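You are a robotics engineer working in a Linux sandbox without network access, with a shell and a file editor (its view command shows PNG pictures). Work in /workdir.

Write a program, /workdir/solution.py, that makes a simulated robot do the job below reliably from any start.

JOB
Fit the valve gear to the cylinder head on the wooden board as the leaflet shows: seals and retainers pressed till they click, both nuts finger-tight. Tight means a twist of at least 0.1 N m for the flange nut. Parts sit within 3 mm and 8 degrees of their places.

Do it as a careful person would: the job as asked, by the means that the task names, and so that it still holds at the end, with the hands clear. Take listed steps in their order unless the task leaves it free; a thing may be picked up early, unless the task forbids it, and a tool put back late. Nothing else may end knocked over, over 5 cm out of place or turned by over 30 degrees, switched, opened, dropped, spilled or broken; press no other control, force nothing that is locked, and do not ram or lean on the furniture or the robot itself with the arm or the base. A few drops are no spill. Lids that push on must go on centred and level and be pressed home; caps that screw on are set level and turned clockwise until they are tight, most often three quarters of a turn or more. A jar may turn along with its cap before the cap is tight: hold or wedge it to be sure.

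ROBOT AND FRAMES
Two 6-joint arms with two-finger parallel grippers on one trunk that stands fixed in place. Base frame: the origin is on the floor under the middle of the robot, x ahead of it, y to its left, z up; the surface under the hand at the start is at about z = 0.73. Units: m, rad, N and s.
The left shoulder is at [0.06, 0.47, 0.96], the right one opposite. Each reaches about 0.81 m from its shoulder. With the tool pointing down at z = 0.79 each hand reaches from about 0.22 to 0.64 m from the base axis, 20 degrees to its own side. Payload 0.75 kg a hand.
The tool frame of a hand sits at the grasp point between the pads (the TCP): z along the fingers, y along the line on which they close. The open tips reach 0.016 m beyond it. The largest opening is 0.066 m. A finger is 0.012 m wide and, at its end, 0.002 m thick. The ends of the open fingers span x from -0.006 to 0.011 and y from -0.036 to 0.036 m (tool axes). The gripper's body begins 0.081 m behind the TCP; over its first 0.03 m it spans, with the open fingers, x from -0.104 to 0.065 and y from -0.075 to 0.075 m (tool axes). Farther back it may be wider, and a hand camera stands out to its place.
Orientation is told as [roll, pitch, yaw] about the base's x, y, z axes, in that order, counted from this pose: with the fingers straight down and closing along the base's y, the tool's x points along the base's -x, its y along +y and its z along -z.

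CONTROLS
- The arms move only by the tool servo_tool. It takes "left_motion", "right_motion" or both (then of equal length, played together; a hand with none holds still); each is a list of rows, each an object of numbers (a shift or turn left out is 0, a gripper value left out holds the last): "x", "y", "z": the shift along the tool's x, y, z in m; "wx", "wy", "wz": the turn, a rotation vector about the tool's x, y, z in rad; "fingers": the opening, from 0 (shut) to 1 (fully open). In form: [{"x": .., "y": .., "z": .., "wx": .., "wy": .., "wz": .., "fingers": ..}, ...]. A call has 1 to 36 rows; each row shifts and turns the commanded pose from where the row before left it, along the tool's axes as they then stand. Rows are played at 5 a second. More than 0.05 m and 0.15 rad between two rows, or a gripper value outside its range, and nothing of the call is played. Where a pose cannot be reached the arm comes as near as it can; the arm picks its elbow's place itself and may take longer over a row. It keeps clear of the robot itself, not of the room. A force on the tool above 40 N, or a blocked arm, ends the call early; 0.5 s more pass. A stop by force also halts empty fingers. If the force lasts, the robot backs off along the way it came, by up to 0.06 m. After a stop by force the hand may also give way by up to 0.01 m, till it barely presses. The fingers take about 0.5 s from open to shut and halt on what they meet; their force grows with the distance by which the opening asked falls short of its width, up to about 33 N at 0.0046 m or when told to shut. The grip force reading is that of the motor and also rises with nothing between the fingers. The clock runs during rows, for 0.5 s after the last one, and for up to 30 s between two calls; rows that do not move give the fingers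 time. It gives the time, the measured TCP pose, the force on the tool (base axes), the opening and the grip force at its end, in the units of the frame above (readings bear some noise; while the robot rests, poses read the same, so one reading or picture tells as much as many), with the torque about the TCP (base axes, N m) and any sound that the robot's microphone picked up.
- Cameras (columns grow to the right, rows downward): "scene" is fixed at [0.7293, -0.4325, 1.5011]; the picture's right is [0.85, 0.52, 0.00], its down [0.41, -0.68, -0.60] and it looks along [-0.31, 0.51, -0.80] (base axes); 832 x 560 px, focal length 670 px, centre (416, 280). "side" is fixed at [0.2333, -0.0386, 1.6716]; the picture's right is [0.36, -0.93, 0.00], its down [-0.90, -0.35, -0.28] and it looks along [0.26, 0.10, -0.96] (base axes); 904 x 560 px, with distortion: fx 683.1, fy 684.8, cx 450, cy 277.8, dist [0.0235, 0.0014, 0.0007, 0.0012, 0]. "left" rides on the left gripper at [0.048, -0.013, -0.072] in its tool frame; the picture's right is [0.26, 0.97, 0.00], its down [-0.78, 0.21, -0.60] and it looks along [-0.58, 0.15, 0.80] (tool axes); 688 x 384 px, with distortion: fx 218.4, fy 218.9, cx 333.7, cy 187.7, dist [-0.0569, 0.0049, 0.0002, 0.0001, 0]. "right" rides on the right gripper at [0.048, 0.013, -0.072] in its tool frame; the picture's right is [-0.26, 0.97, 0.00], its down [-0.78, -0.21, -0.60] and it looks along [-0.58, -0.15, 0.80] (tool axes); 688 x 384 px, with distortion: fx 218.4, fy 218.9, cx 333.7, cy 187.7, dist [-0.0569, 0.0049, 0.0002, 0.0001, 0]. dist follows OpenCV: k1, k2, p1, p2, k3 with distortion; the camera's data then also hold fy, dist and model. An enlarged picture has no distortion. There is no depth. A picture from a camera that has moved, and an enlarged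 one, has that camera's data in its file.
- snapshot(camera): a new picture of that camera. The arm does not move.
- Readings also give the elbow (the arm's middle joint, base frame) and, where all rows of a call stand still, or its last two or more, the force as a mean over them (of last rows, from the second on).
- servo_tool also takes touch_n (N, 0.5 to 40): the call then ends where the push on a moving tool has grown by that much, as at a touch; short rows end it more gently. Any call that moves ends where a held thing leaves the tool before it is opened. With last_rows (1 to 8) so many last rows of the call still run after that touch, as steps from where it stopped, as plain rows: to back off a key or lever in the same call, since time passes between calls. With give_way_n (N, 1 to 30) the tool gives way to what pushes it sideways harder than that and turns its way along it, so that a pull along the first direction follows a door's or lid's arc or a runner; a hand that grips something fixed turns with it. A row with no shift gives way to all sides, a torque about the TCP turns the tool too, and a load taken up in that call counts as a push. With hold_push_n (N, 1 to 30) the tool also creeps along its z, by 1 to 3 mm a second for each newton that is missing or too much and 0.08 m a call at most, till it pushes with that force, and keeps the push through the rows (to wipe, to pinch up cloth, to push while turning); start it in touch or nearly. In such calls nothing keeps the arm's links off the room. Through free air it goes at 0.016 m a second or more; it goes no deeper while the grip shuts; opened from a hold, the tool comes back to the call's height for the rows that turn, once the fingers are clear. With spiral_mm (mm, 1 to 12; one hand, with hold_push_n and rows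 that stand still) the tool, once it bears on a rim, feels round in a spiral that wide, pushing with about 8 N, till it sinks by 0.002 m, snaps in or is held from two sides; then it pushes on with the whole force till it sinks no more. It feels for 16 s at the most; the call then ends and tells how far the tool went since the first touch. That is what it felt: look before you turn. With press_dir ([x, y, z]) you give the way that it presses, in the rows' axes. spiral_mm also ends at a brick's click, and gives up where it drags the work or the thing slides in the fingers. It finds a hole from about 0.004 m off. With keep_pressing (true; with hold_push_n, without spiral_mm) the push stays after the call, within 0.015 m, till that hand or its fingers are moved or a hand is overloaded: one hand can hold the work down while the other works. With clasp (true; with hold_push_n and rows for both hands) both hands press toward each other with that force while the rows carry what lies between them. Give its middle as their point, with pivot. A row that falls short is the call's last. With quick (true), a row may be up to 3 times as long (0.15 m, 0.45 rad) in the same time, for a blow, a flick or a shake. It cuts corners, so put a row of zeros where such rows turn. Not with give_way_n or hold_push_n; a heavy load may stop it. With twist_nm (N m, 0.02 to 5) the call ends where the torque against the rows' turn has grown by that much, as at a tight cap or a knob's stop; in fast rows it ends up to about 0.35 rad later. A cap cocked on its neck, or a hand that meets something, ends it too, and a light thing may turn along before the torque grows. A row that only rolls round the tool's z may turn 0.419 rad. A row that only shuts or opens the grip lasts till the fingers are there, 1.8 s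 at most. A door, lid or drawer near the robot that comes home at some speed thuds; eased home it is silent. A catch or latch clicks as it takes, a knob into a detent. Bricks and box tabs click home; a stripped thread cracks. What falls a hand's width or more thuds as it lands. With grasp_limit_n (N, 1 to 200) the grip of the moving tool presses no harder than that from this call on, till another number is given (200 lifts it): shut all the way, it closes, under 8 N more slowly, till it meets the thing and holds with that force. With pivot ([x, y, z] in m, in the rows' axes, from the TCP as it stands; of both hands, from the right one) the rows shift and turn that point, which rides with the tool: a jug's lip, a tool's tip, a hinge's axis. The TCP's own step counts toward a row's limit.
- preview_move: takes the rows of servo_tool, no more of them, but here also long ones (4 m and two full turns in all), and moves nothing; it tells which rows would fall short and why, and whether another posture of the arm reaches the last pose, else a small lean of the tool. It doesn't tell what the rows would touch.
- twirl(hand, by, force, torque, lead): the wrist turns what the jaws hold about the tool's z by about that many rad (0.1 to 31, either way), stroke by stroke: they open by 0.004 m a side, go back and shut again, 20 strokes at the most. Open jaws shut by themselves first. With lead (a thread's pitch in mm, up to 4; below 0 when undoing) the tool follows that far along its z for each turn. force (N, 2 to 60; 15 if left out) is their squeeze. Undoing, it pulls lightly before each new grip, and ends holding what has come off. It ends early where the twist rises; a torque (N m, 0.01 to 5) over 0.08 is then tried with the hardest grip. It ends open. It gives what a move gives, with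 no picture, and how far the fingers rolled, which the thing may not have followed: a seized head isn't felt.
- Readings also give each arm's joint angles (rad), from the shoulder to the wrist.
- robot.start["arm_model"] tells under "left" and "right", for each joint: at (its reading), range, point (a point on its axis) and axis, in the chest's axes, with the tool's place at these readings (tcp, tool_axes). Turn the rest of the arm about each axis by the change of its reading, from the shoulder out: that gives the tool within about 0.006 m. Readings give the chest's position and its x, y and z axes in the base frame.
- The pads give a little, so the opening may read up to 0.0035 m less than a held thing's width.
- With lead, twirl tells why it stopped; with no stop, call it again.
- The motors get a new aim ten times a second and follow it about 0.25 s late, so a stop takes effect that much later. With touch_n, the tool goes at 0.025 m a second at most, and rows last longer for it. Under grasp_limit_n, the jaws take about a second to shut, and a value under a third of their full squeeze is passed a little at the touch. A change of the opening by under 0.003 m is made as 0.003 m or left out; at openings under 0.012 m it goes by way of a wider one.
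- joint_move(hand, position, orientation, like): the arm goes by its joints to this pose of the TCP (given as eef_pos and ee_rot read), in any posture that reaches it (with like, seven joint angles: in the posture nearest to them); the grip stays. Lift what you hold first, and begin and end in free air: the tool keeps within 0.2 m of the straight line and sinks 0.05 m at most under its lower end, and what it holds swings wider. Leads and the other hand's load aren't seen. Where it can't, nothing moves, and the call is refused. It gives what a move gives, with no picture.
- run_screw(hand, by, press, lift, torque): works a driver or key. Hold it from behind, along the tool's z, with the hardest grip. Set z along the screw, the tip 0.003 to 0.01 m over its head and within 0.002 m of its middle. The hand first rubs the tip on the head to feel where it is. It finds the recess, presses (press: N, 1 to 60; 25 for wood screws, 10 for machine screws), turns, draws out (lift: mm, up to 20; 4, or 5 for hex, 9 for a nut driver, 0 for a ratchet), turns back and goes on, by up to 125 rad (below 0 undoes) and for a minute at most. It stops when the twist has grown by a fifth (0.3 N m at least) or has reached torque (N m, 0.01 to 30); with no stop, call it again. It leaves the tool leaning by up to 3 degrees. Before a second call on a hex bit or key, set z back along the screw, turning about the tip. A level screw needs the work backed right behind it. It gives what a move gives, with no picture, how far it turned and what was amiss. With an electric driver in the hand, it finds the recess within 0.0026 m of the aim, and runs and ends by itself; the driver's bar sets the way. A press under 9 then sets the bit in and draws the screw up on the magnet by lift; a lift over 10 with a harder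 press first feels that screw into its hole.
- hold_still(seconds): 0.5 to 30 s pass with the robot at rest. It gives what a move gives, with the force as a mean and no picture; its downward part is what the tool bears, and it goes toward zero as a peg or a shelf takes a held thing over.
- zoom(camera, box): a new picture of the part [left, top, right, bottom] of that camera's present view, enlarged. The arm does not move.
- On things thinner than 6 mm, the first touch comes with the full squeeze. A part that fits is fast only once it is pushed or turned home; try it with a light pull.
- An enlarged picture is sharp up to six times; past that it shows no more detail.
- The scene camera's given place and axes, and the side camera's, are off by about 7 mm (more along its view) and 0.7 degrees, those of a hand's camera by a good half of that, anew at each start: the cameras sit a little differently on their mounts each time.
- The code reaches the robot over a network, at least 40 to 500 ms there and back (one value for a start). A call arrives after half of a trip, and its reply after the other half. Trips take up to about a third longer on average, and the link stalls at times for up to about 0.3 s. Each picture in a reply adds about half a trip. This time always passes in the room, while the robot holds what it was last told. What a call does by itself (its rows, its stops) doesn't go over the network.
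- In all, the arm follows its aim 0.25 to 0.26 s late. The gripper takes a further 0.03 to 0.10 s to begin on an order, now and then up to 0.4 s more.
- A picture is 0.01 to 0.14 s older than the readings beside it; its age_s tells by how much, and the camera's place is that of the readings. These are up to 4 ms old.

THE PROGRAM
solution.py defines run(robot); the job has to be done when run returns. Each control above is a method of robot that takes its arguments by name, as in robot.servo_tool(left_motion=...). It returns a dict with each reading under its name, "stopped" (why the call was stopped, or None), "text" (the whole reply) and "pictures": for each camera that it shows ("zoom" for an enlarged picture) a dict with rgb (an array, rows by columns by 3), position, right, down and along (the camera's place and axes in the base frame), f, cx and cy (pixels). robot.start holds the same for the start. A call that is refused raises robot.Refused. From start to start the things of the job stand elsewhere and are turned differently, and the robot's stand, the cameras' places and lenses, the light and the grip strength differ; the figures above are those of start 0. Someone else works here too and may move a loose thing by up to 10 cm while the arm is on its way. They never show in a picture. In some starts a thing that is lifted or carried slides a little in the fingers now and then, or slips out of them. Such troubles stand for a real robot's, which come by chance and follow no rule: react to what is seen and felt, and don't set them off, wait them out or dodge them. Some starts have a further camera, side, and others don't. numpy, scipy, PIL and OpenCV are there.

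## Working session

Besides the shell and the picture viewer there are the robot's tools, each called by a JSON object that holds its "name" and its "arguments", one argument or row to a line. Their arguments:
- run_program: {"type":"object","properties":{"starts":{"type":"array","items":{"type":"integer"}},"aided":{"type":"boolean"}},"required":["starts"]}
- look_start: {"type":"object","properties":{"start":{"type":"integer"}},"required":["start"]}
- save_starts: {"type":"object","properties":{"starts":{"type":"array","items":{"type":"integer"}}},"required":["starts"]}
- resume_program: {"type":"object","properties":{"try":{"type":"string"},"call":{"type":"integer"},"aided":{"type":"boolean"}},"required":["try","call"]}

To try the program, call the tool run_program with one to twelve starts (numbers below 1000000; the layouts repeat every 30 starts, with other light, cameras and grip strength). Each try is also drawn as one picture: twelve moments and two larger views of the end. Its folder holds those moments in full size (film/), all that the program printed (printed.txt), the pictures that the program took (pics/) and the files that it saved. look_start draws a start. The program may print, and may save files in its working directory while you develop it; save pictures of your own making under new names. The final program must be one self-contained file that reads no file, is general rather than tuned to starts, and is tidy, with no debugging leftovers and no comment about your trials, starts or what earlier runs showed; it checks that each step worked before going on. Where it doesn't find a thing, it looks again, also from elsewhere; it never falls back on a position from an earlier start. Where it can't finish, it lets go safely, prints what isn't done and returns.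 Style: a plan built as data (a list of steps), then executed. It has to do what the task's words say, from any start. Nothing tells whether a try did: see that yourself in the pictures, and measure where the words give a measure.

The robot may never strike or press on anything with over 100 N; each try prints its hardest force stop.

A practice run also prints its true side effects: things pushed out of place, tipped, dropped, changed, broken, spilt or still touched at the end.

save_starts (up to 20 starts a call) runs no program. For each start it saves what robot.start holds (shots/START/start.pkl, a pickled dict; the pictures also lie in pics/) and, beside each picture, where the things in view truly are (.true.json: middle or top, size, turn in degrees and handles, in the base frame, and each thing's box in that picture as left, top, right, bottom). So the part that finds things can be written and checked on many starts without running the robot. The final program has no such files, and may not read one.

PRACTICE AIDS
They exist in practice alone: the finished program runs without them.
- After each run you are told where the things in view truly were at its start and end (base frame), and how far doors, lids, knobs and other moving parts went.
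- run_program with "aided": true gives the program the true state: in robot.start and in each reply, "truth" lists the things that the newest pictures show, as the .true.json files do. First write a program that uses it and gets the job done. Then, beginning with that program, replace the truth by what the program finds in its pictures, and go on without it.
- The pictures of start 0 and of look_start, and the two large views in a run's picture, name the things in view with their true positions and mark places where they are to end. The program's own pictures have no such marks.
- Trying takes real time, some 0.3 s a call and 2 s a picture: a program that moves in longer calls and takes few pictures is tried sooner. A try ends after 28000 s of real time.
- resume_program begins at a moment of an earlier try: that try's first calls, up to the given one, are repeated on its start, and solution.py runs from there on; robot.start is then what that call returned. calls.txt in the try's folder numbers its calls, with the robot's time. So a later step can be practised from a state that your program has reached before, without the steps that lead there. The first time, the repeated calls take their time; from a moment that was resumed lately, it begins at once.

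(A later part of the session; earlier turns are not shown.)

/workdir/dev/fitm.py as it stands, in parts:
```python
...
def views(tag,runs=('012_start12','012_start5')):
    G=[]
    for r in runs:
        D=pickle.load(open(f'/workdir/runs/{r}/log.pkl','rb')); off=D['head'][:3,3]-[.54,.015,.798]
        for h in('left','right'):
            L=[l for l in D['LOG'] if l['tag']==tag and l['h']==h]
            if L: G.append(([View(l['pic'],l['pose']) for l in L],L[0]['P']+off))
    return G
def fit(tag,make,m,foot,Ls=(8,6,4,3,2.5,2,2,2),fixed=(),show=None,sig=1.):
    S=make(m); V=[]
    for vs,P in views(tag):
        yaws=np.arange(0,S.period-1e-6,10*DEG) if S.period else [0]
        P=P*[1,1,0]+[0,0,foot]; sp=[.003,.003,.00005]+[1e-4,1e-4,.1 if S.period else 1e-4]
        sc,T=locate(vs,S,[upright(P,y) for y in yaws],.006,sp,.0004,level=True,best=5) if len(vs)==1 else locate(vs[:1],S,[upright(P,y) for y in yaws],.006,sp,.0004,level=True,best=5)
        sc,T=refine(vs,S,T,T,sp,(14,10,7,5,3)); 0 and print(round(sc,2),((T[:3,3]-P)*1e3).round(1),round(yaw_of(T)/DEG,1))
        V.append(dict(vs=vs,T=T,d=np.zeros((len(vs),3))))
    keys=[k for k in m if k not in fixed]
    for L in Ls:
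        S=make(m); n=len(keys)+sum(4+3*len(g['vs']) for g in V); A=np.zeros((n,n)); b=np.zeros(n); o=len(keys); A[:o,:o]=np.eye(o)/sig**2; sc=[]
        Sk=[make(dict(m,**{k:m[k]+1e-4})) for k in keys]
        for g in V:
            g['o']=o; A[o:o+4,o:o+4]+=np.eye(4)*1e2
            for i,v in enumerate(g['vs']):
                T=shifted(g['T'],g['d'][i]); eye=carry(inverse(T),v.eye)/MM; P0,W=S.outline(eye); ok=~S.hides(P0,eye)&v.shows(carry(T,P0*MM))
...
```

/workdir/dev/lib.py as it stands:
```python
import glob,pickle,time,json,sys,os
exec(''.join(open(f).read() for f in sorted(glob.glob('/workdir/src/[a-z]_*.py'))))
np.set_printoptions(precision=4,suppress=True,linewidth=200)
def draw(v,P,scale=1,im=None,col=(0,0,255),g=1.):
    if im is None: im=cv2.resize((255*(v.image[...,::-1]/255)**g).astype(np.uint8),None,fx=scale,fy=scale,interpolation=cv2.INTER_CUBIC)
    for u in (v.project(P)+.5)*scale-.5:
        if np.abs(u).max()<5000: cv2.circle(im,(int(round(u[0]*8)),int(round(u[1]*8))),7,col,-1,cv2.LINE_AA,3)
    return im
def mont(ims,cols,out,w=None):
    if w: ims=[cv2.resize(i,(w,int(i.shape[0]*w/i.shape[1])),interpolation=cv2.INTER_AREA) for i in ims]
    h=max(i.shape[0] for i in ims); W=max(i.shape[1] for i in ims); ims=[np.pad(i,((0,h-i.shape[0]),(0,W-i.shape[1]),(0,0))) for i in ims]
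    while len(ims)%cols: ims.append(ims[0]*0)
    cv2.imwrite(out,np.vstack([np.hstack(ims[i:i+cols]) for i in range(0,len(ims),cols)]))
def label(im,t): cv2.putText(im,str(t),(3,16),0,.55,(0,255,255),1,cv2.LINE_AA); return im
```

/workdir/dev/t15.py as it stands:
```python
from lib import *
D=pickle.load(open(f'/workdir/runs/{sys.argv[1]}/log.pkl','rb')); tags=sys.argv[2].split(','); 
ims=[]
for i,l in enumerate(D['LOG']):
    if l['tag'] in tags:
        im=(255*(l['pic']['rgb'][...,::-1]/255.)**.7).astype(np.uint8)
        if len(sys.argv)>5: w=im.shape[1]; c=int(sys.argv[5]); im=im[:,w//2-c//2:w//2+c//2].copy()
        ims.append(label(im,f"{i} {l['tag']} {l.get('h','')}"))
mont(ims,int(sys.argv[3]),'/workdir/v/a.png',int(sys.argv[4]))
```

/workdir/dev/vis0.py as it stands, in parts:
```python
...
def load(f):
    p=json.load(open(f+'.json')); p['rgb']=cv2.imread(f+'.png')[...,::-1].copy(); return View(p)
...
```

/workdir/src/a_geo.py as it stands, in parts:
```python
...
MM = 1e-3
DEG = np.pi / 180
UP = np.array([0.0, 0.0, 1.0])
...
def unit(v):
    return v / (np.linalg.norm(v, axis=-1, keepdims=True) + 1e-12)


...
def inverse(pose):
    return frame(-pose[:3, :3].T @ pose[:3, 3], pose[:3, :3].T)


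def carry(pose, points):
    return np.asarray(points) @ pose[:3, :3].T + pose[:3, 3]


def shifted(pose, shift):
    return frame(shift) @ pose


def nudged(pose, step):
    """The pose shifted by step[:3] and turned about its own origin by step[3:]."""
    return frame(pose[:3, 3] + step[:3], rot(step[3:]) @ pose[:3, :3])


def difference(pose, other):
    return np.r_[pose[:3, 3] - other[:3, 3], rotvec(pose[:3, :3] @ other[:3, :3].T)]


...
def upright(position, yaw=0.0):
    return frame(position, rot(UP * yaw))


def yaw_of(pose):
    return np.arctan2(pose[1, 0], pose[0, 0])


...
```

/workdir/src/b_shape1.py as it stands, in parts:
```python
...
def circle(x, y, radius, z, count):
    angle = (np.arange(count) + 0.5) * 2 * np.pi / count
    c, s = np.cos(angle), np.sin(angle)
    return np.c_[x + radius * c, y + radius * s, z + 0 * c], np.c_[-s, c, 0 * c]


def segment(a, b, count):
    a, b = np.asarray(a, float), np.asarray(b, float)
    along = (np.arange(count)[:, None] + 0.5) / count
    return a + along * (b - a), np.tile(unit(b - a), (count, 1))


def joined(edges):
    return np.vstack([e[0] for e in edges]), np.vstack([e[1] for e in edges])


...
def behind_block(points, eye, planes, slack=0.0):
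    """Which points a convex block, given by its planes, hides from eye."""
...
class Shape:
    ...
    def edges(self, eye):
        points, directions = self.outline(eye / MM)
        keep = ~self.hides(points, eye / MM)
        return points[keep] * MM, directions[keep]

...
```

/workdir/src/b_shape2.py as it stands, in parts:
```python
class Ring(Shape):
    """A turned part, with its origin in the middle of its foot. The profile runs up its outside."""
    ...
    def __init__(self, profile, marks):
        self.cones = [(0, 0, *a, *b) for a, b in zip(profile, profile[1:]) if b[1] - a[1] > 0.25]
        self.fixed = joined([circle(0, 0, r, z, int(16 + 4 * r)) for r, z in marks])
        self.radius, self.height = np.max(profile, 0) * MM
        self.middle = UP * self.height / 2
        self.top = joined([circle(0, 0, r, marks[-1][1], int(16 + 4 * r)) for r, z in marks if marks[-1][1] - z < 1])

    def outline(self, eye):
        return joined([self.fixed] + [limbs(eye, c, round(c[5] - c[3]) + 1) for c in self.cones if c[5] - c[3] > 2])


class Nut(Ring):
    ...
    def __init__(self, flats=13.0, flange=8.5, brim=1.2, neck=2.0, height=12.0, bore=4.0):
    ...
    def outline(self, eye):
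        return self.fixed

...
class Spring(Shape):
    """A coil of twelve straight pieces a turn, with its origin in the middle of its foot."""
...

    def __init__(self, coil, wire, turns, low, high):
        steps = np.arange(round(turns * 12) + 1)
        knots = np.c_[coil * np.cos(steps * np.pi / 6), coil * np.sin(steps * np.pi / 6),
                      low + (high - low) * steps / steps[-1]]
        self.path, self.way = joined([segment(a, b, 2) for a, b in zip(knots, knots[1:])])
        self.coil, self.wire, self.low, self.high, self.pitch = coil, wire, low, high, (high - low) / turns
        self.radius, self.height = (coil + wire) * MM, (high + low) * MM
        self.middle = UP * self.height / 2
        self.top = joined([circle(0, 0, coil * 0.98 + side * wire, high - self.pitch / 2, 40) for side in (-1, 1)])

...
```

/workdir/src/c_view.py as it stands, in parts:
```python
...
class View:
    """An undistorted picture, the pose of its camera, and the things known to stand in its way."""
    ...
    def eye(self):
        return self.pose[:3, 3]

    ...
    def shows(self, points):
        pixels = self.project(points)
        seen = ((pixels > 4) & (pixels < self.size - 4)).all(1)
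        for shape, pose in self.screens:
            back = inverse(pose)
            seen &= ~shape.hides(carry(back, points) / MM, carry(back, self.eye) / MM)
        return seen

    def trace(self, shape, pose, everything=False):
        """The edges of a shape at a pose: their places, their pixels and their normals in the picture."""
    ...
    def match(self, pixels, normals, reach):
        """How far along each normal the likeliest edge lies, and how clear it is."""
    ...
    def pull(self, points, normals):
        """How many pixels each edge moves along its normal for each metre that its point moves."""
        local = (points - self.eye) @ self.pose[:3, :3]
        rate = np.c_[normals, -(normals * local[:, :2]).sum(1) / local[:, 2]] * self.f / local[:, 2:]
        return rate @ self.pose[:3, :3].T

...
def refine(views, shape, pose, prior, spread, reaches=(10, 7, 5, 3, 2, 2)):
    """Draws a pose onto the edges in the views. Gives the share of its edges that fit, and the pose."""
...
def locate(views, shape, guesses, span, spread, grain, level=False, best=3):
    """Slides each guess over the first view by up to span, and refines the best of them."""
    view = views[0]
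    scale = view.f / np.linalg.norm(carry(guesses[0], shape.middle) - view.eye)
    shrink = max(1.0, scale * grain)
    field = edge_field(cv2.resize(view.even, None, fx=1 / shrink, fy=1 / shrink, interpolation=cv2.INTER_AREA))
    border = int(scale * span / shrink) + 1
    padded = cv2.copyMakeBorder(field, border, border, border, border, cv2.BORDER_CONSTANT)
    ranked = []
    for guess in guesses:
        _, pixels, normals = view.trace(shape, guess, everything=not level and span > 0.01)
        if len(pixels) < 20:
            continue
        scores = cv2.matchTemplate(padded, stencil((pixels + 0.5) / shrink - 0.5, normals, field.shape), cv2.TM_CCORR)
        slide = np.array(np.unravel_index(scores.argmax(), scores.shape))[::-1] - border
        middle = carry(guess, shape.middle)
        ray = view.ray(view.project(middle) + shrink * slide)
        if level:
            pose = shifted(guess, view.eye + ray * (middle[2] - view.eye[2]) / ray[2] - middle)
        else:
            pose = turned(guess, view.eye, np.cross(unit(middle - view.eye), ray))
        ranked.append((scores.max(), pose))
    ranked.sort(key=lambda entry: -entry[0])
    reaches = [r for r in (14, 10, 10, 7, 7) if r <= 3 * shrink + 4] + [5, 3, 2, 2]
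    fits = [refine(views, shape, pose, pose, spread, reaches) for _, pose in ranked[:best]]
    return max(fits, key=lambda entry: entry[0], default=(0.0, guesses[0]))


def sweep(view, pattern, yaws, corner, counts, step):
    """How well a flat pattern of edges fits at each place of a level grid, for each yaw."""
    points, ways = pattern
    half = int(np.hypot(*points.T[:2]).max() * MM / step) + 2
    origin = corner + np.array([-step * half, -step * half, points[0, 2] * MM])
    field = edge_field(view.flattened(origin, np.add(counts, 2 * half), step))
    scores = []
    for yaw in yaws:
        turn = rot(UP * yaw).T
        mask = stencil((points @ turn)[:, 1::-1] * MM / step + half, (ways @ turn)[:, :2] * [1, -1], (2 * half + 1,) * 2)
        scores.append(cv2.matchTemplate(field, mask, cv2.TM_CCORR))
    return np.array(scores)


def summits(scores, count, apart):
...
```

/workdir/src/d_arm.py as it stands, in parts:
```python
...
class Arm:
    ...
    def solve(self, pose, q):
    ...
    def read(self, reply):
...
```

View /workdir/v/a.png

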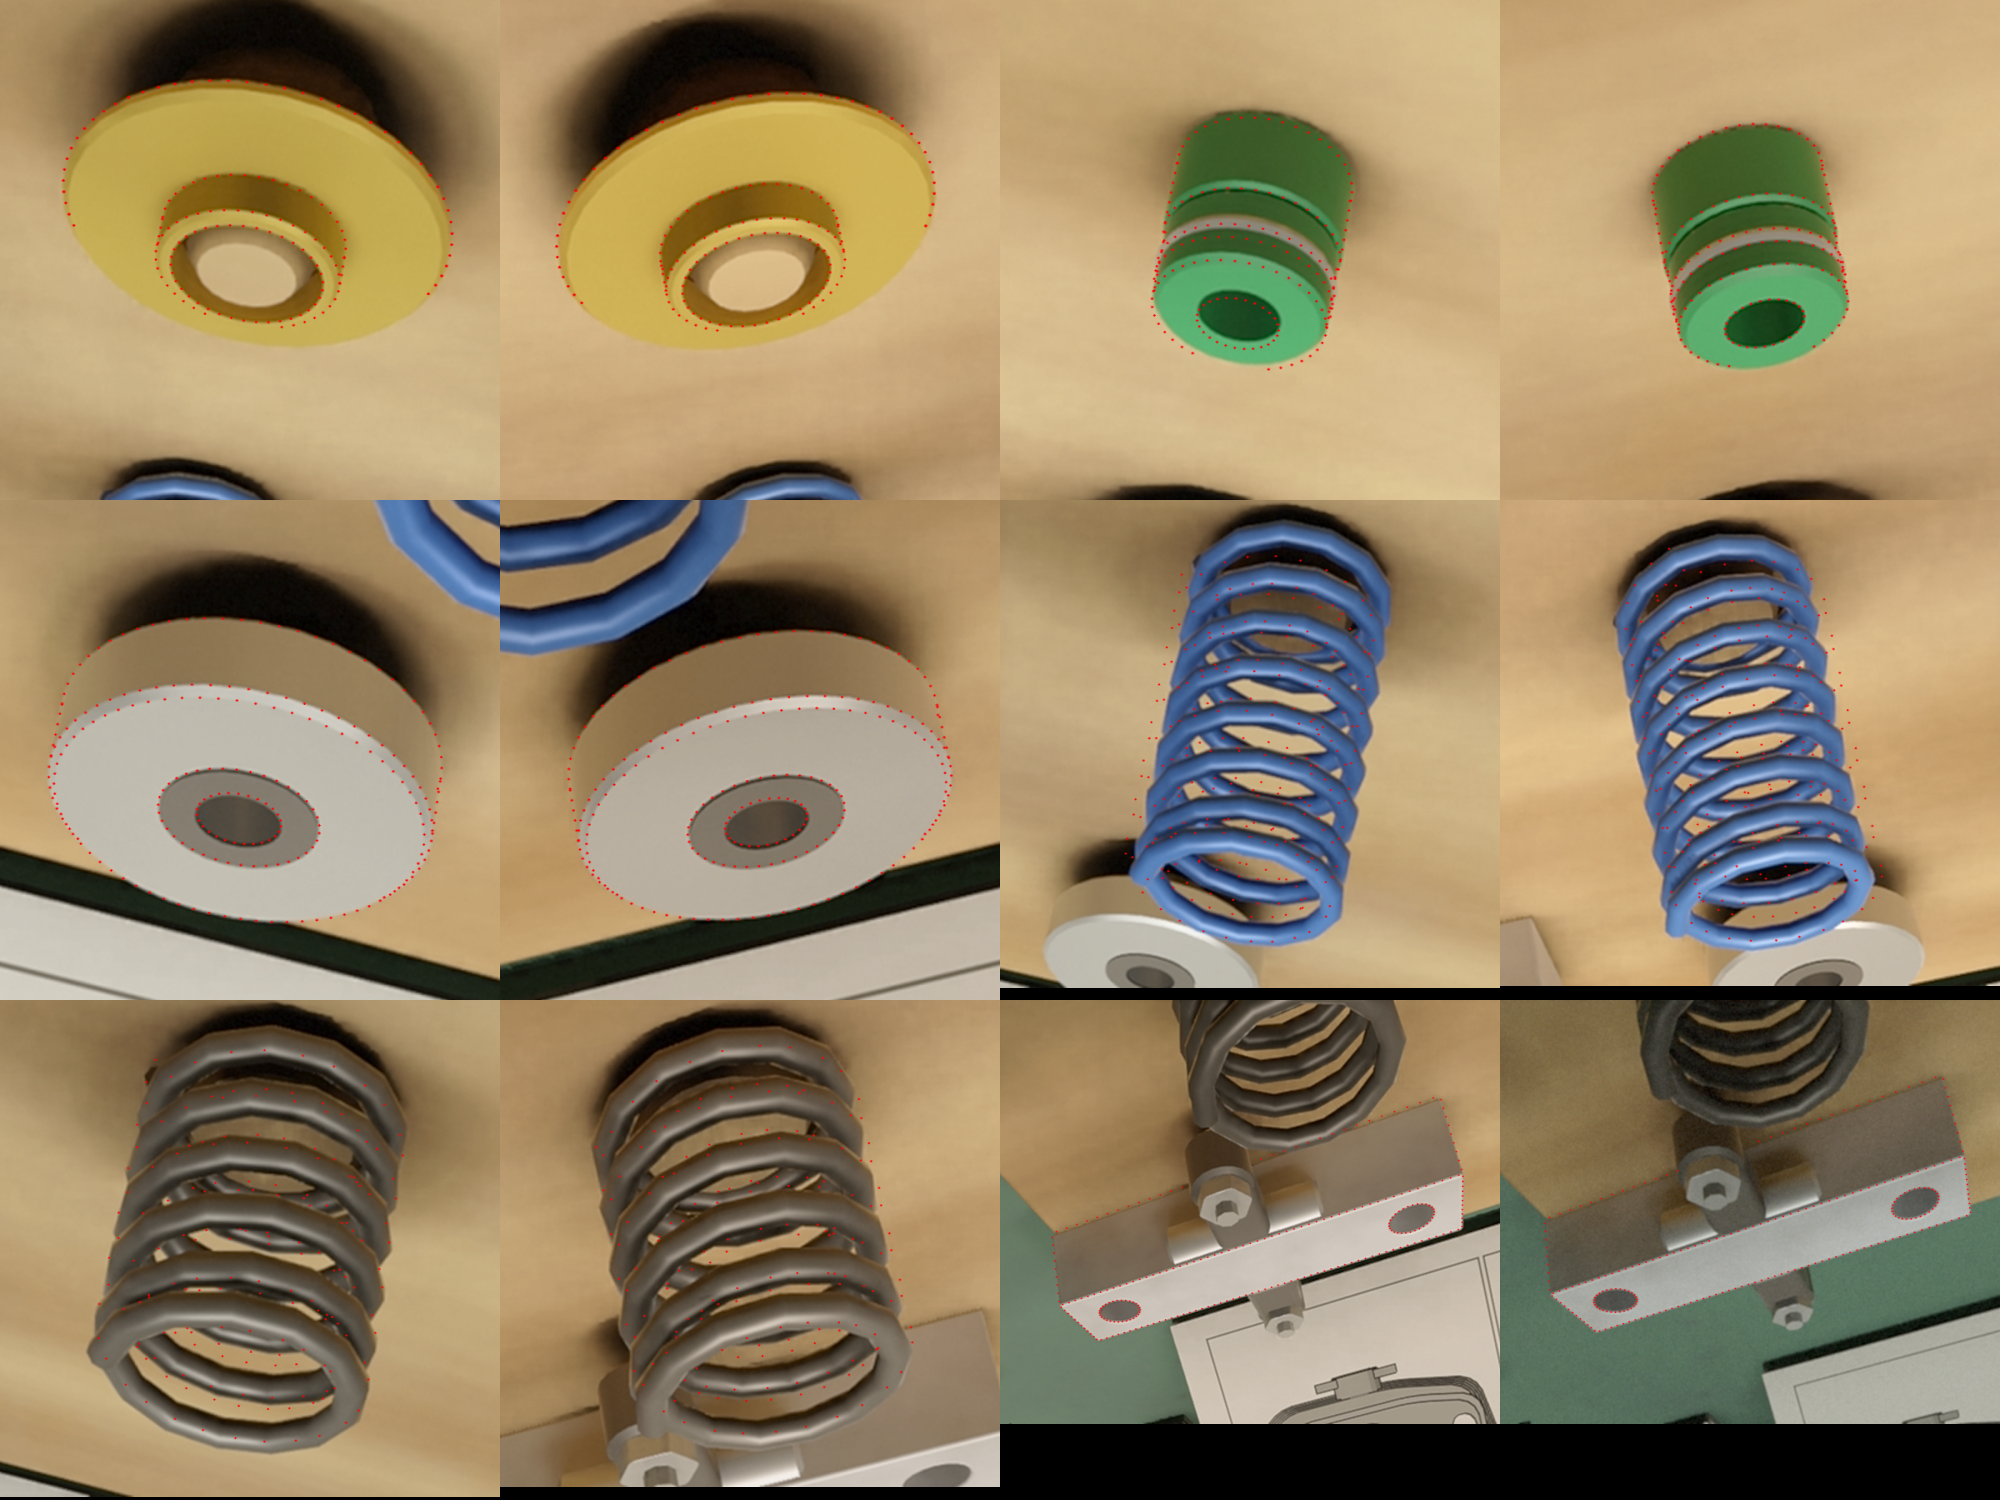

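```bash
cd /workdir/src; python3 - <<'E'
s=open('b_shape2.py').read()
a=s.index("    def __init__(self, coil, wire, turns, low, high):"); b=s.index("    def outline(self, eye):\n        across")
s=s[:a]+'''    def __init__(self, coil, wire, turns, levels):
        steps = np.arange(round(turns[-1] * 12) + 1) / 12
        knots = np.c_[coil * np.cos(steps * 2 * np.pi), coil * np.sin(steps * 2 * np.pi), np.interp(steps, turns, levels)]
        self.path, self.way = joined([segment(a, b, 2) for a, b in zip(knots, knots[1:])])
        self.coil, self.wire = coil, wire
        self.radius, self.height = (coil + wire) * MM, (levels[-1] + wire) * MM
        self.middle = UP * self.height / 2
        self.top = joined([circle(0, 0, coil * 0.98 + side * wire, levels[-1] - wire, 40) for side in (-1, 1)])

'''+s[b:]
open('b_shape2.py','w').write(s)
s=open('c_view.py').read()
s=s.replace('''    return max(fits, key=lambda entry: entry[0], default=(0.0, guesses[0]))
''','''    return max(fits, key=lambda entry: entry[0], default=(0.0, guesses[0]))


def polish(views, shape, pose, prior, spread, step=0.0006):
    """Refines again from poses all round, so as not to hang on the wrong one of two close edges."""
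    best = refine(views, shape, pose, prior, spread, (3, 2, 2))
    for _ in range(3):
        sight = unit(best[1][:3, 3] - views[0].eye)
        side = unit(np.cross(UP, sight))
        ways = [sign * way for sign in (-1, 1) for way in (side, np.cross(sight, side), 4 * sight)]
        trial = max((refine(views, shape, shifted(best[1], step * way), prior, spread, (6, 4, 3, 2, 2)) for way in ways),
                    key=lambda entry: entry[0])
        if trial[0] < best[0] + 0.01:
            break
        best = trial
    return best
''')
open('c_view.py','w').write(s)
s=open('../dev/fitm.py').read()
s=s.replace("sc,T=refine(vs,S,T,T,sp,(14,10,7,5,3));","sc,T=polish(vs,S,T,T,[.003,.003,.0004]+sp[3:]);")
s=s.replace("def fit(tag,make,m,foot,","def fit(tag,make,m,foot,init=None,")
s=s.replace("        V.append(dict(vs","        if init: T=init(vs,S,P)\n        V.append(dict(vs")
open('../dev/fitm.py','w').write(s)
E
cd ../dev; cat > t17.py <<'E'
from fitm import *
ims=[]
offs=[]
ret=Ring([(6,0),(6,5.82),(13.5,5.82),(13.5,10.89),(13.02,11.5)],[(13.5,5.82),(13.5,10.89),(13.02,11.5),(5.69,11.5),(2.98,11.5)])
for vs,P in views('retainer'):
    P=P*[1,1,0]+[0,0,.7435]; sc,T=locate(vs,ret,[upright(P)],.006,[.003,.003,.0005,1e-4,1e-4,1e-4],.0004,level=True); offs.append(T[:3,3]-P)
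def mk():
    it=iter(offs)
    def init(vs,S,P):
        P=P+next(it); r=[refine(vs,S,upright(P,y),upright(P,y),[.0005]*3+[1e-4,1e-4,.1],(5,3,2)) for y in np.arange(0,360,15)*DEG]; b=max(r,key=lambda t:t[0]); print(round(b[0],2),round(yaw_of(b[1])/DEG),np.round(sorted(x[0] for x in r)[-5:],2)); return b[1]
    return init
for tag,n,c,w in(('inner',8,8.4,1.1),('outer',6,11.9,1.6)):
    t=np.arange(2*n+1)/2; z=np.interp(t,[0,1,n-1,n],[w,3*w,34-3*w,34-w]); m=dict(coil=c,wire=w,**{f'z{i}':v for i,v in enumerate(z)})
    ims+=fit(tag,lambda m:Spring(m['coil'],m['wire'],t,[m[f'z{i}'] for i in range(len(t))]),m,.7435,init=mk(),show=380,Ls=(6,5,4,4,3,3,2.5,2,2,2))
mont(ims,4,'/workdir/v/a.png',500)
E
python3 t17.py
```

```text
0.4 -88 [0.37 0.37 0.38 0.38 0.4 ]
0.45 -90 [0.38 0.4  0.41 0.41 0.45]
0.4 -75 [0.35 0.35 0.39 0.4  0.4 ]
0.32 60 [0.3  0.31 0.31 0.31 0.32]
inner 0.5 {'coil': 8.41, 'wire': 1.0, 'z0': 1.22, 'z1': 2.16, 'z2': 3.32, 'z3': 5.5, 'z4': 7.87, 'z5': 10.09, 'z6': 12.38, 'z7': 14.65, 'z8': 16.96, 'z9': 19.22, 'z10': 21.54, 'z11': 23.81, 'z12': 26.12, 'z13': 28.36, 'z14': 30.73, 'z15': 32.28, 'z16': 32.79} z [743.9 744.2 743.9 742.6] d [0.1463 0.0934 0.1625]
0.41 -61 [0.38 0.4  0.4  0.41 0.41]
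0.44 -75 [0.35 0.36 0.41 0.43 0.44]
0.4 -105 [0.31 0.37 0.39 0.39 0.4 ]
0.3 -76 [0.27 0.27 0.27 0.28 0.3 ]
outer 0.5 {'coil': 12.02, 'wire': 1.52, 'z0': 1.76, 'z1': 3.25, 'z2': 4.83, 'z3': 7.79, 'z4': 10.82, 'z5': 13.79, 'z6': 16.96, 'z7': 19.94, 'z8': 23.07, 'z9': 25.95, 'z10': 29.3, 'z11': 31.11, 'z12': 32.42} z [743.9 744.2 743.6 743.2] d [0.1041 0.1131 0.135 ]
```

View /workdir/v/a.png

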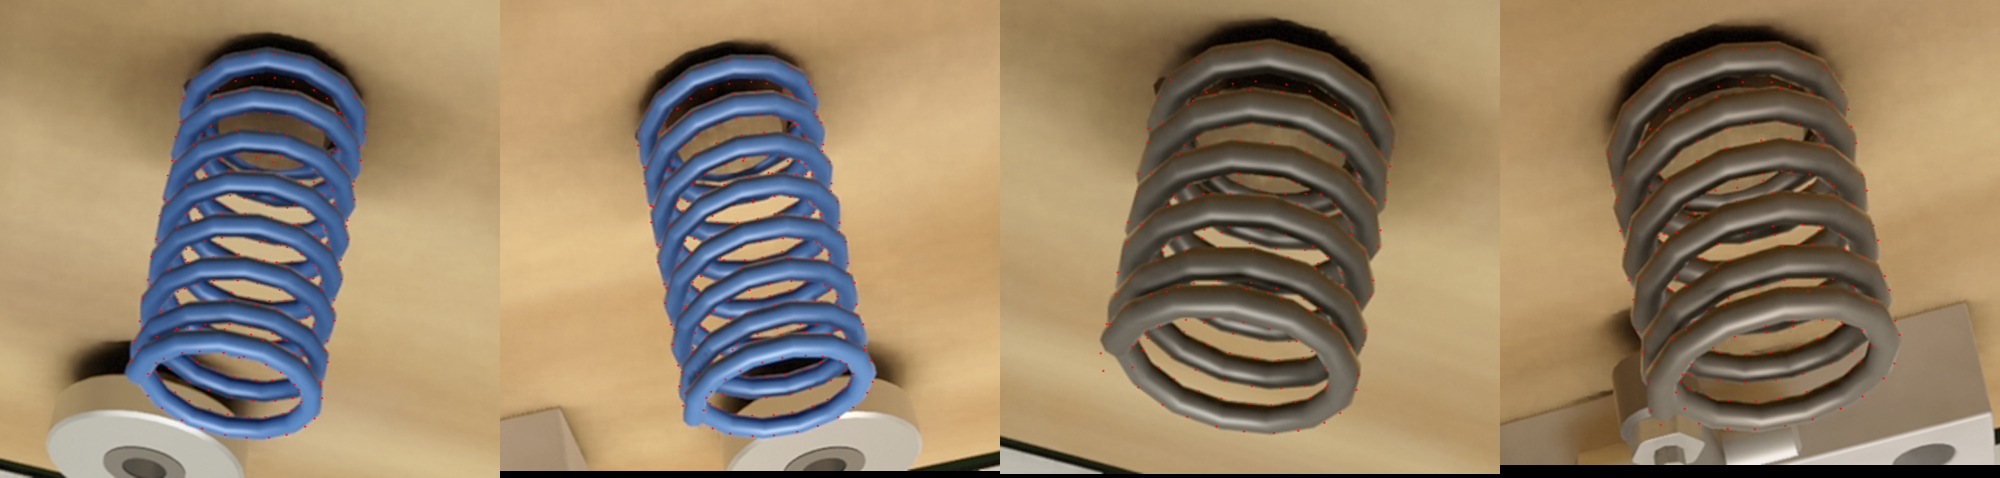

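```bash
cd /workdir/dev; python3 - <<'E'
s=open('t17.py').read()
s=s.replace("for y in np.arange(0,360,15)*DEG]","for y in [-90*DEG]]").replace("b=max(r,key=lambda t:t[0]);","b=polish(vs,S,r[0][1],r[0][1],[.002,.002,.0003,1e-4,1e-4,.02]);")
s=s.replace("""t=np.arange(2*n+1)/2; z=np.interp(t,[0,1,n-1,n],[w,3*w,34-3*w,34-w])""","""t=np.r_[0,.25,.5,.75,1,1.25,n-1.25,n-1,n-.75,n-.5,n-.25,n]; z=np.interp(t,[0,1,n-1,n],[w,3*w,34-3*w,34-w])""").replace("8.4,1.1","8.45,1.").replace("11.9,1.6","12,1.5")
s=s.replace("mont(ims","""ims+=fit('seat',lambda m:Ring([(m['r'],0),(m['r'],m['z1']),(m['r2'],m['z2']),(m['c'],m['z2']),(m['c'],m['z3']),(m['c2'],m['h'])],[(m['r'],0),(m['r'],m['z1']),(m['c'],m['z2']),(m['c'],m['z3']),(m['b'],m['h'])]),dict(r=14,z1=.7,r2=13.2,z2=1.7,c=6.55,z3=4.6,c2=6.2,h=5,b=5.45),.7515,fixed=('c2','r2'),Ls=(3,3,2,2,2,2))
ims+=fit('seal',lambda m:Ring([(m['r'],0),(m['r'],m['z1']),(m['r3'],m['z1']),(m['r3'],m['z4']),(m['r2'],m['h'])],[(m['r'],0),(m['r'],m['z1']),(m['r'],m['z2']),(m['r'],m['z3']),(m['r3'],m['z4']),(m['b'],m['h'])]),dict(r=6.33,r3=6.19,z1=5.8,z2=8.7,z3=9.7,z4=11.45,r2=5.5,h=12,b=2.9),.7435,fixed=('r2','h'),Ls=(3,3,2,2,2,2))
mont(ims""")
open('t17.py','w').write(s)
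E
python3 t17.py; cp ../v/a.png ../v/b.png;  python3 t15.py 012_start12 finger 4 500
```

```text
0.43 -89 [0.42]
0.46 -92 [0.45]
0.43 -86 [0.42]
0.36 -90 [0.28]
inner 0.55 {'coil': 8.41, 'wire': 1.0, 'z0': 0.97, 'z1': 1.43, 'z2': 1.73, 'z3': 2.15, 'z4': 3.29, 'z5': 4.36, 'z6': 29.53, 'z7': 30.71, 'z8': 31.72, 'z9': 32.18, 'z10': 32.73, 'z11': 33.19} z [743.8 744.1 743.8 743.8] d [0.1269 0.1007 0.1623]
0.43 -91 [0.43]
0.43 -91 [0.42]
0.44 -88 [0.41]
0.41 -89 [0.25]
outer 0.57 {'coil': 12.01, 'wire': 1.51, 'z0': 0.75, 'z1': 2.95, 'z2': 2.69, 'z3': 3.31, 'z4': 4.71, 'z5': 6.34, 'z6': 27.59, 'z7': 29.24, 'z8': 30.54, 'z9': 31.15, 'z10': 31.99, 'z11': 32.7} z [743.5 743.9 743.8 743.7] d [0.1171 0.0967 0.1521]
seat 0.47 {'r': 13.91, 'z1': 0.67, 'r2': 13.2, 'z2': 1.92, 'c': 6.53, 'z3': 4.79, 'c2': 6.2, 'h': 5.13, 'b': 5.4} z [751.2 751.6 751.3 751.5] d [0.1151 0.072  0.0721]
seal 0.64 {'r': 6.33, 'r3': 6.19, 'z1': 5.76, 'z2': 8.65, 'z3': 9.69, 'z4': 11.43, 'r2': 5.5, 'h': 12.0, 'b': 2.9} z [743.5 743.8 743.4 743.9] d [0.0383 0.1101 0.0856]
```

View /workdir/v/a.png

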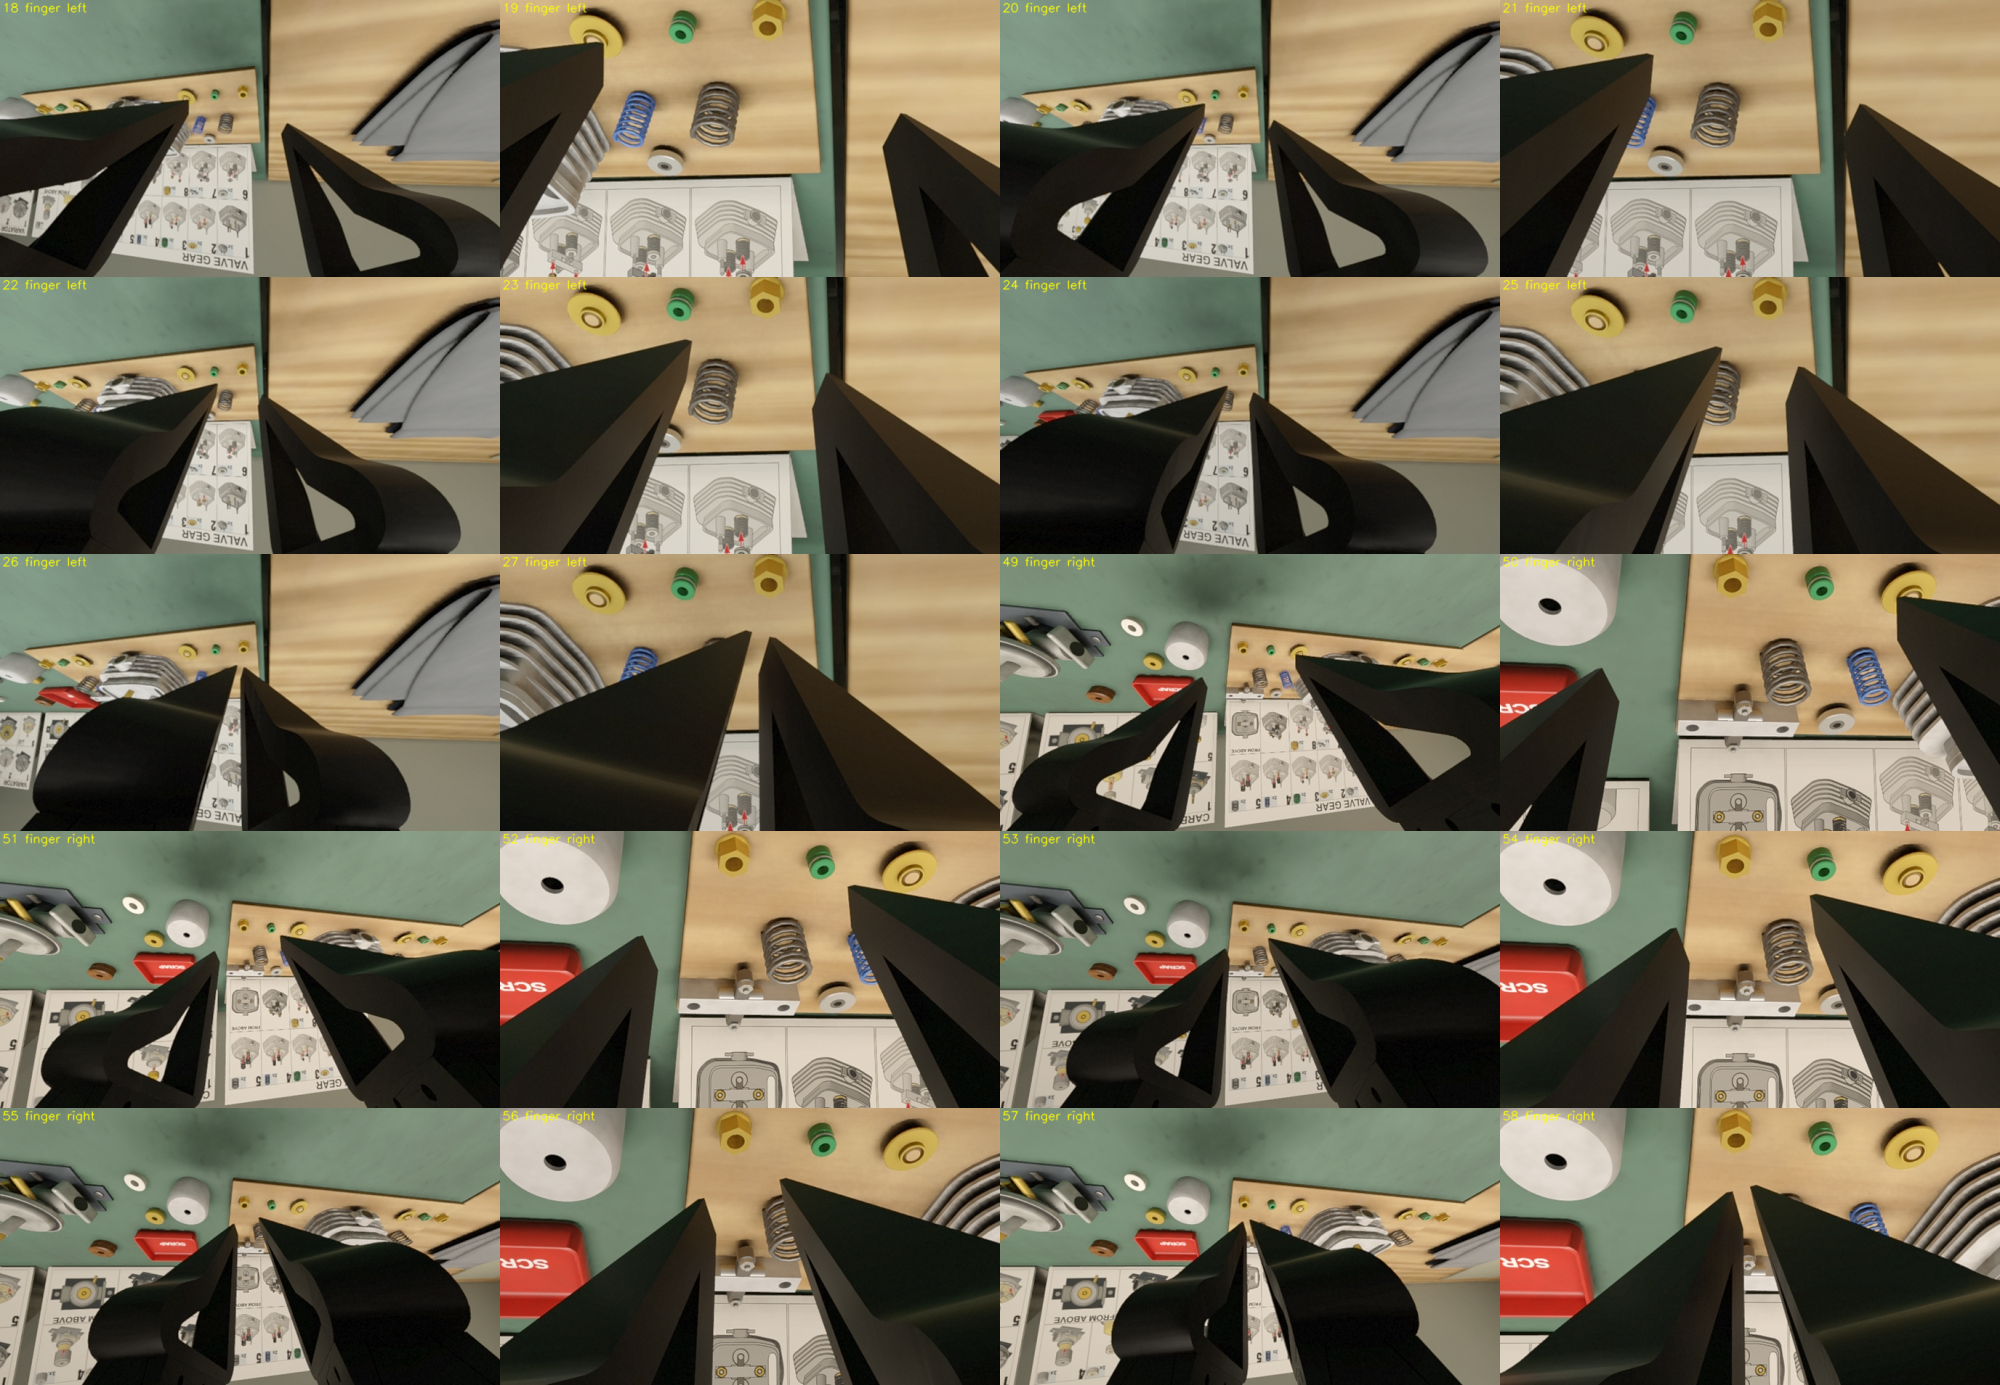

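```bash
cd /workdir/dev; cat > t18.py <<'E'
from lib import *
class Fi(Shape):
    def __init__(s,m,w):
        E=[]; s.blocks=[]; L=36
        for sg in(-1,1):
            y=sg*(w/2/MM+m['g']); z=m['z']
            a0,b0,c0=[m['xa'],y,z],[m['xb'],y,z],[m['xb'],y+sg*m['t'],z]; d0=[m['xa'],y+sg*m['t'],z]
            yi=y+sg*m['ki']*L; yo=yi+sg*(m['t']+m['kt']*L)
            a1,b1,c1,d1=[m['xa']-m['ka']*L,yi,z-L],[m['xb']+m['kb']*L,yi,z-L],[m['xb']+m['kb']*L,yo,z-L],[m['xa']-m['ka']*L,yo,z-L]
            E+=[segment(a0,a1,30),segment(a0,b0,14),segment(b0,c0,3),segment(c0,c1,30),segment(b0,b1,30)]
            s.blocks.append(ConvexHull([a0,b0,c0,d0,a1,b1,c1,d1]).equations)
        s.fixed=joined(E)
    def outline(s,eye): return s.fixed
    def hides(s,P,eye): return behind_block(P,eye,s.blocks[0],.1)|behind_block(P,eye,s.blocks[1],.1)
G=[]
for r in('012_start12','012_start5'):
    D=pickle.load(open(f'/workdir/runs/{r}/log.pkl','rb'))
    for h in('left','right'):
        L=[l for l in D['LOG'] if l['tag']=='finger' and l['h']==h][1::2]; G.append(dict(v=[(View(l['pic'],inverse(l['tool'])@l['pose']),l['w']) for l in L],T=np.eye(4))); print(r,h,G[-1]['v'][0][0].eye*1e3,[l['w'] for l in L])
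m=dict(g=0,z=16,xa=-6,xb=6,t=2,ka=.3,kb=.3,kt=.36,ki=0); sig=dict(g=1,z=3,xa=3,xb=3,t=1,ka=.1,kb=.1,kt=.1,ki=.02); keys=list(m); k=len(m)
for L in(40,30,25,20,16,12,10,8,6,5,4,3,2,2,2):
    n=k+6*len(G); A=np.zeros((n,n)); b=np.zeros(n); A[:k,:k]=np.diag([1/sig[x]**2 for x in keys]); sc=[]
    for gi,g in enumerate(G):
        o=k+6*gi; W=np.diag([1/.001**2]*3+[1/.005**2]*3); A[o:o+6,o:o+6]+=W; b[o:o+6]-=W@difference(g['T'],np.eye(4)); T=g['T']
        for v,w in g['v']:
            S=Fi(m,w); eye=carry(inverse(T),v.eye)/MM; P0=S.fixed[0]; ok=~S.hides(P0,eye)&v.shows(carry(T,P0*MM))
            P,u,nn=v.trace(S,T); d,wt=v.match(u,nn,L); sc.append((wt*np.exp(-d*d/2)).mean()); wt=wt**3/(1+(d/(L*.35))**2)**2/(L/2)**2; pull=v.pull(P,nn); J=np.zeros((len(P),n))
            for j,x in enumerate(keys): J[:,j]=(((Fi(dict(m,**{x:m[x]+1e-4}),w).fixed[0]-P0)[ok]*MM@T[:3,:3].T)*pull).sum(1)/1e-4
            J[:,o:o+6]=np.c_[pull,np.cross(P-T[:3,3],pull)]; A+=J.T@(wt[:,None]*J); b+=J.T@(wt*d)
    x=np.linalg.solve(A,b)
    for j,e in zip(keys,x): m[j]+=e
    for gi,g in enumerate(G): g['T']=nudged(g['T'],x[k+6*gi:k+6*gi+6])
print(np.mean(sc),{k:round(float(v),3) for k,v in m.items()}); [print(difference(g['T'],np.eye(4))*1e3) for g in G]
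mont([draw(v,v.trace(Fi(m,w),g['T'])[0],1,g=.5) for g in(G[0],G[3]) for v,w in g['v'][::2]],3,'/workdir/v/a.png')
E
python3 t18.py
```

```text
012_start12 left [ 47.151   -9.7725 -64.089 ] [0.0659, 0.046, 0.03, 0.0172, 0.0039]
012_start12 right [ 49.2216   8.8119 -67.0561] [0.0659, 0.046, 0.03, 0.0172, 0.0039]
012_start5 left [ 45.902  -14.0431 -77.2142] [0.0661, 0.0459, 0.03, 0.0171, 0.0039]
012_start5 right [ 49.0708  14.9612 -71.1545] [0.0661, 0.0459, 0.03, 0.0171, 0.0039]
0.5329913998564675 {'g': -0.007, 'z': 15.792, 'xa': -2.033, 'xb': 7.951, 't': 1.521, 'ka': 0.273, 'kb': 0.198, 'kt': 0.384, 'ki': 0.06}
[ 0.6393 -0.0926 -0.4201  2.2636 -0.0116 -2.7759]
[-0.2417  0.7541  0.6772 -0.0259 -0.1962  3.1021]
[-0.3164 -1.1698 -0.2305  1.4974  0.9802 -1.7717]
[-0.0793  1.1323 -0.0272  1.6515 -0.5322 -6.5231]
```

View /workdir/v/a.png

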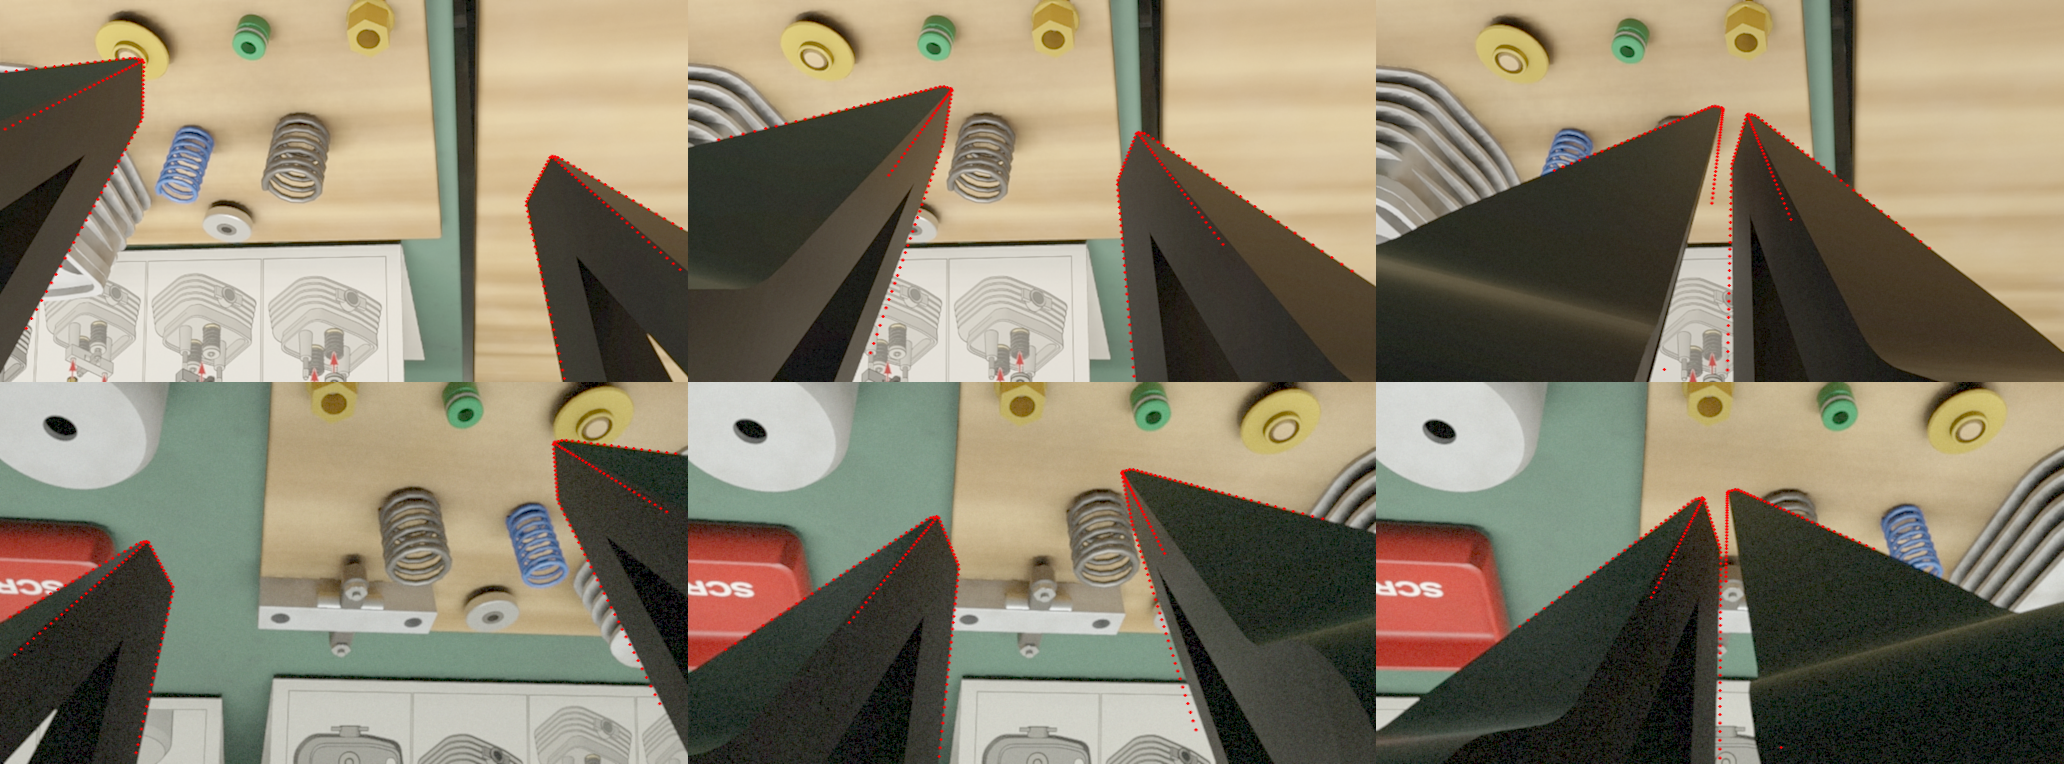

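```bash
cd /workdir/dev; sed -i 's/m=dict(g=0,z=16,xa=-6,xb=6,t=2,ka=.3,kb=.3,kt=.36,ki=0)/m=dict(g=0,z=15.8,xa=-2,xb=8,t=1.5,ka=.3,kb=.25,kt=.33,ki=.13)/; s/ki=.02)/ki=.1)/; s/for L in(40,30,25,20,/for L in(25,25,20,20,16,16,/' t18.py; cat >> t18.py <<'E'
D=pickle.load(open('/workdir/runs/012_start12/log.pkl','rb')); ims=[]
for l in [l for l in D['LOG'] if l['tag']=='hand'][1::2]:
    v=View(l['pic'],l['pose']); ims.append(draw(v,carry(l['tool']@G[0]['T'],Fi(m,l['w']).fixed[0]*MM),1,g=.45))
ims=[draw(v,v.trace(Fi(m,w),g['T'])[0],1,g=.5) for g in(G[3],) for v,w in g['v'][2::2]]+ims
mont(ims,3,'/workdir/v/a.png')
E
python3 t18.py | tail -5
```

```text
0.46847907542771444 {'g': -0.035, 'z': 15.708, 'xa': -2.034, 'xb': 7.991, 't': 1.645, 'ka': 0.359, 'kb': 0.28, 'kt': 0.176, 'ki': 0.1}
[ 0.6008 -0.0558 -0.4819  3.6342  3.0384 -3.8845]
[-0.2703  0.6831  0.6496 -2.5648 -1.1604  3.1349]
[-0.2871 -1.1838 -0.1753  0.8612 -2.5666 -5.8082]
[-0.05    1.0932  0.0024  0.1135 -0.2645 -5.1385]
```

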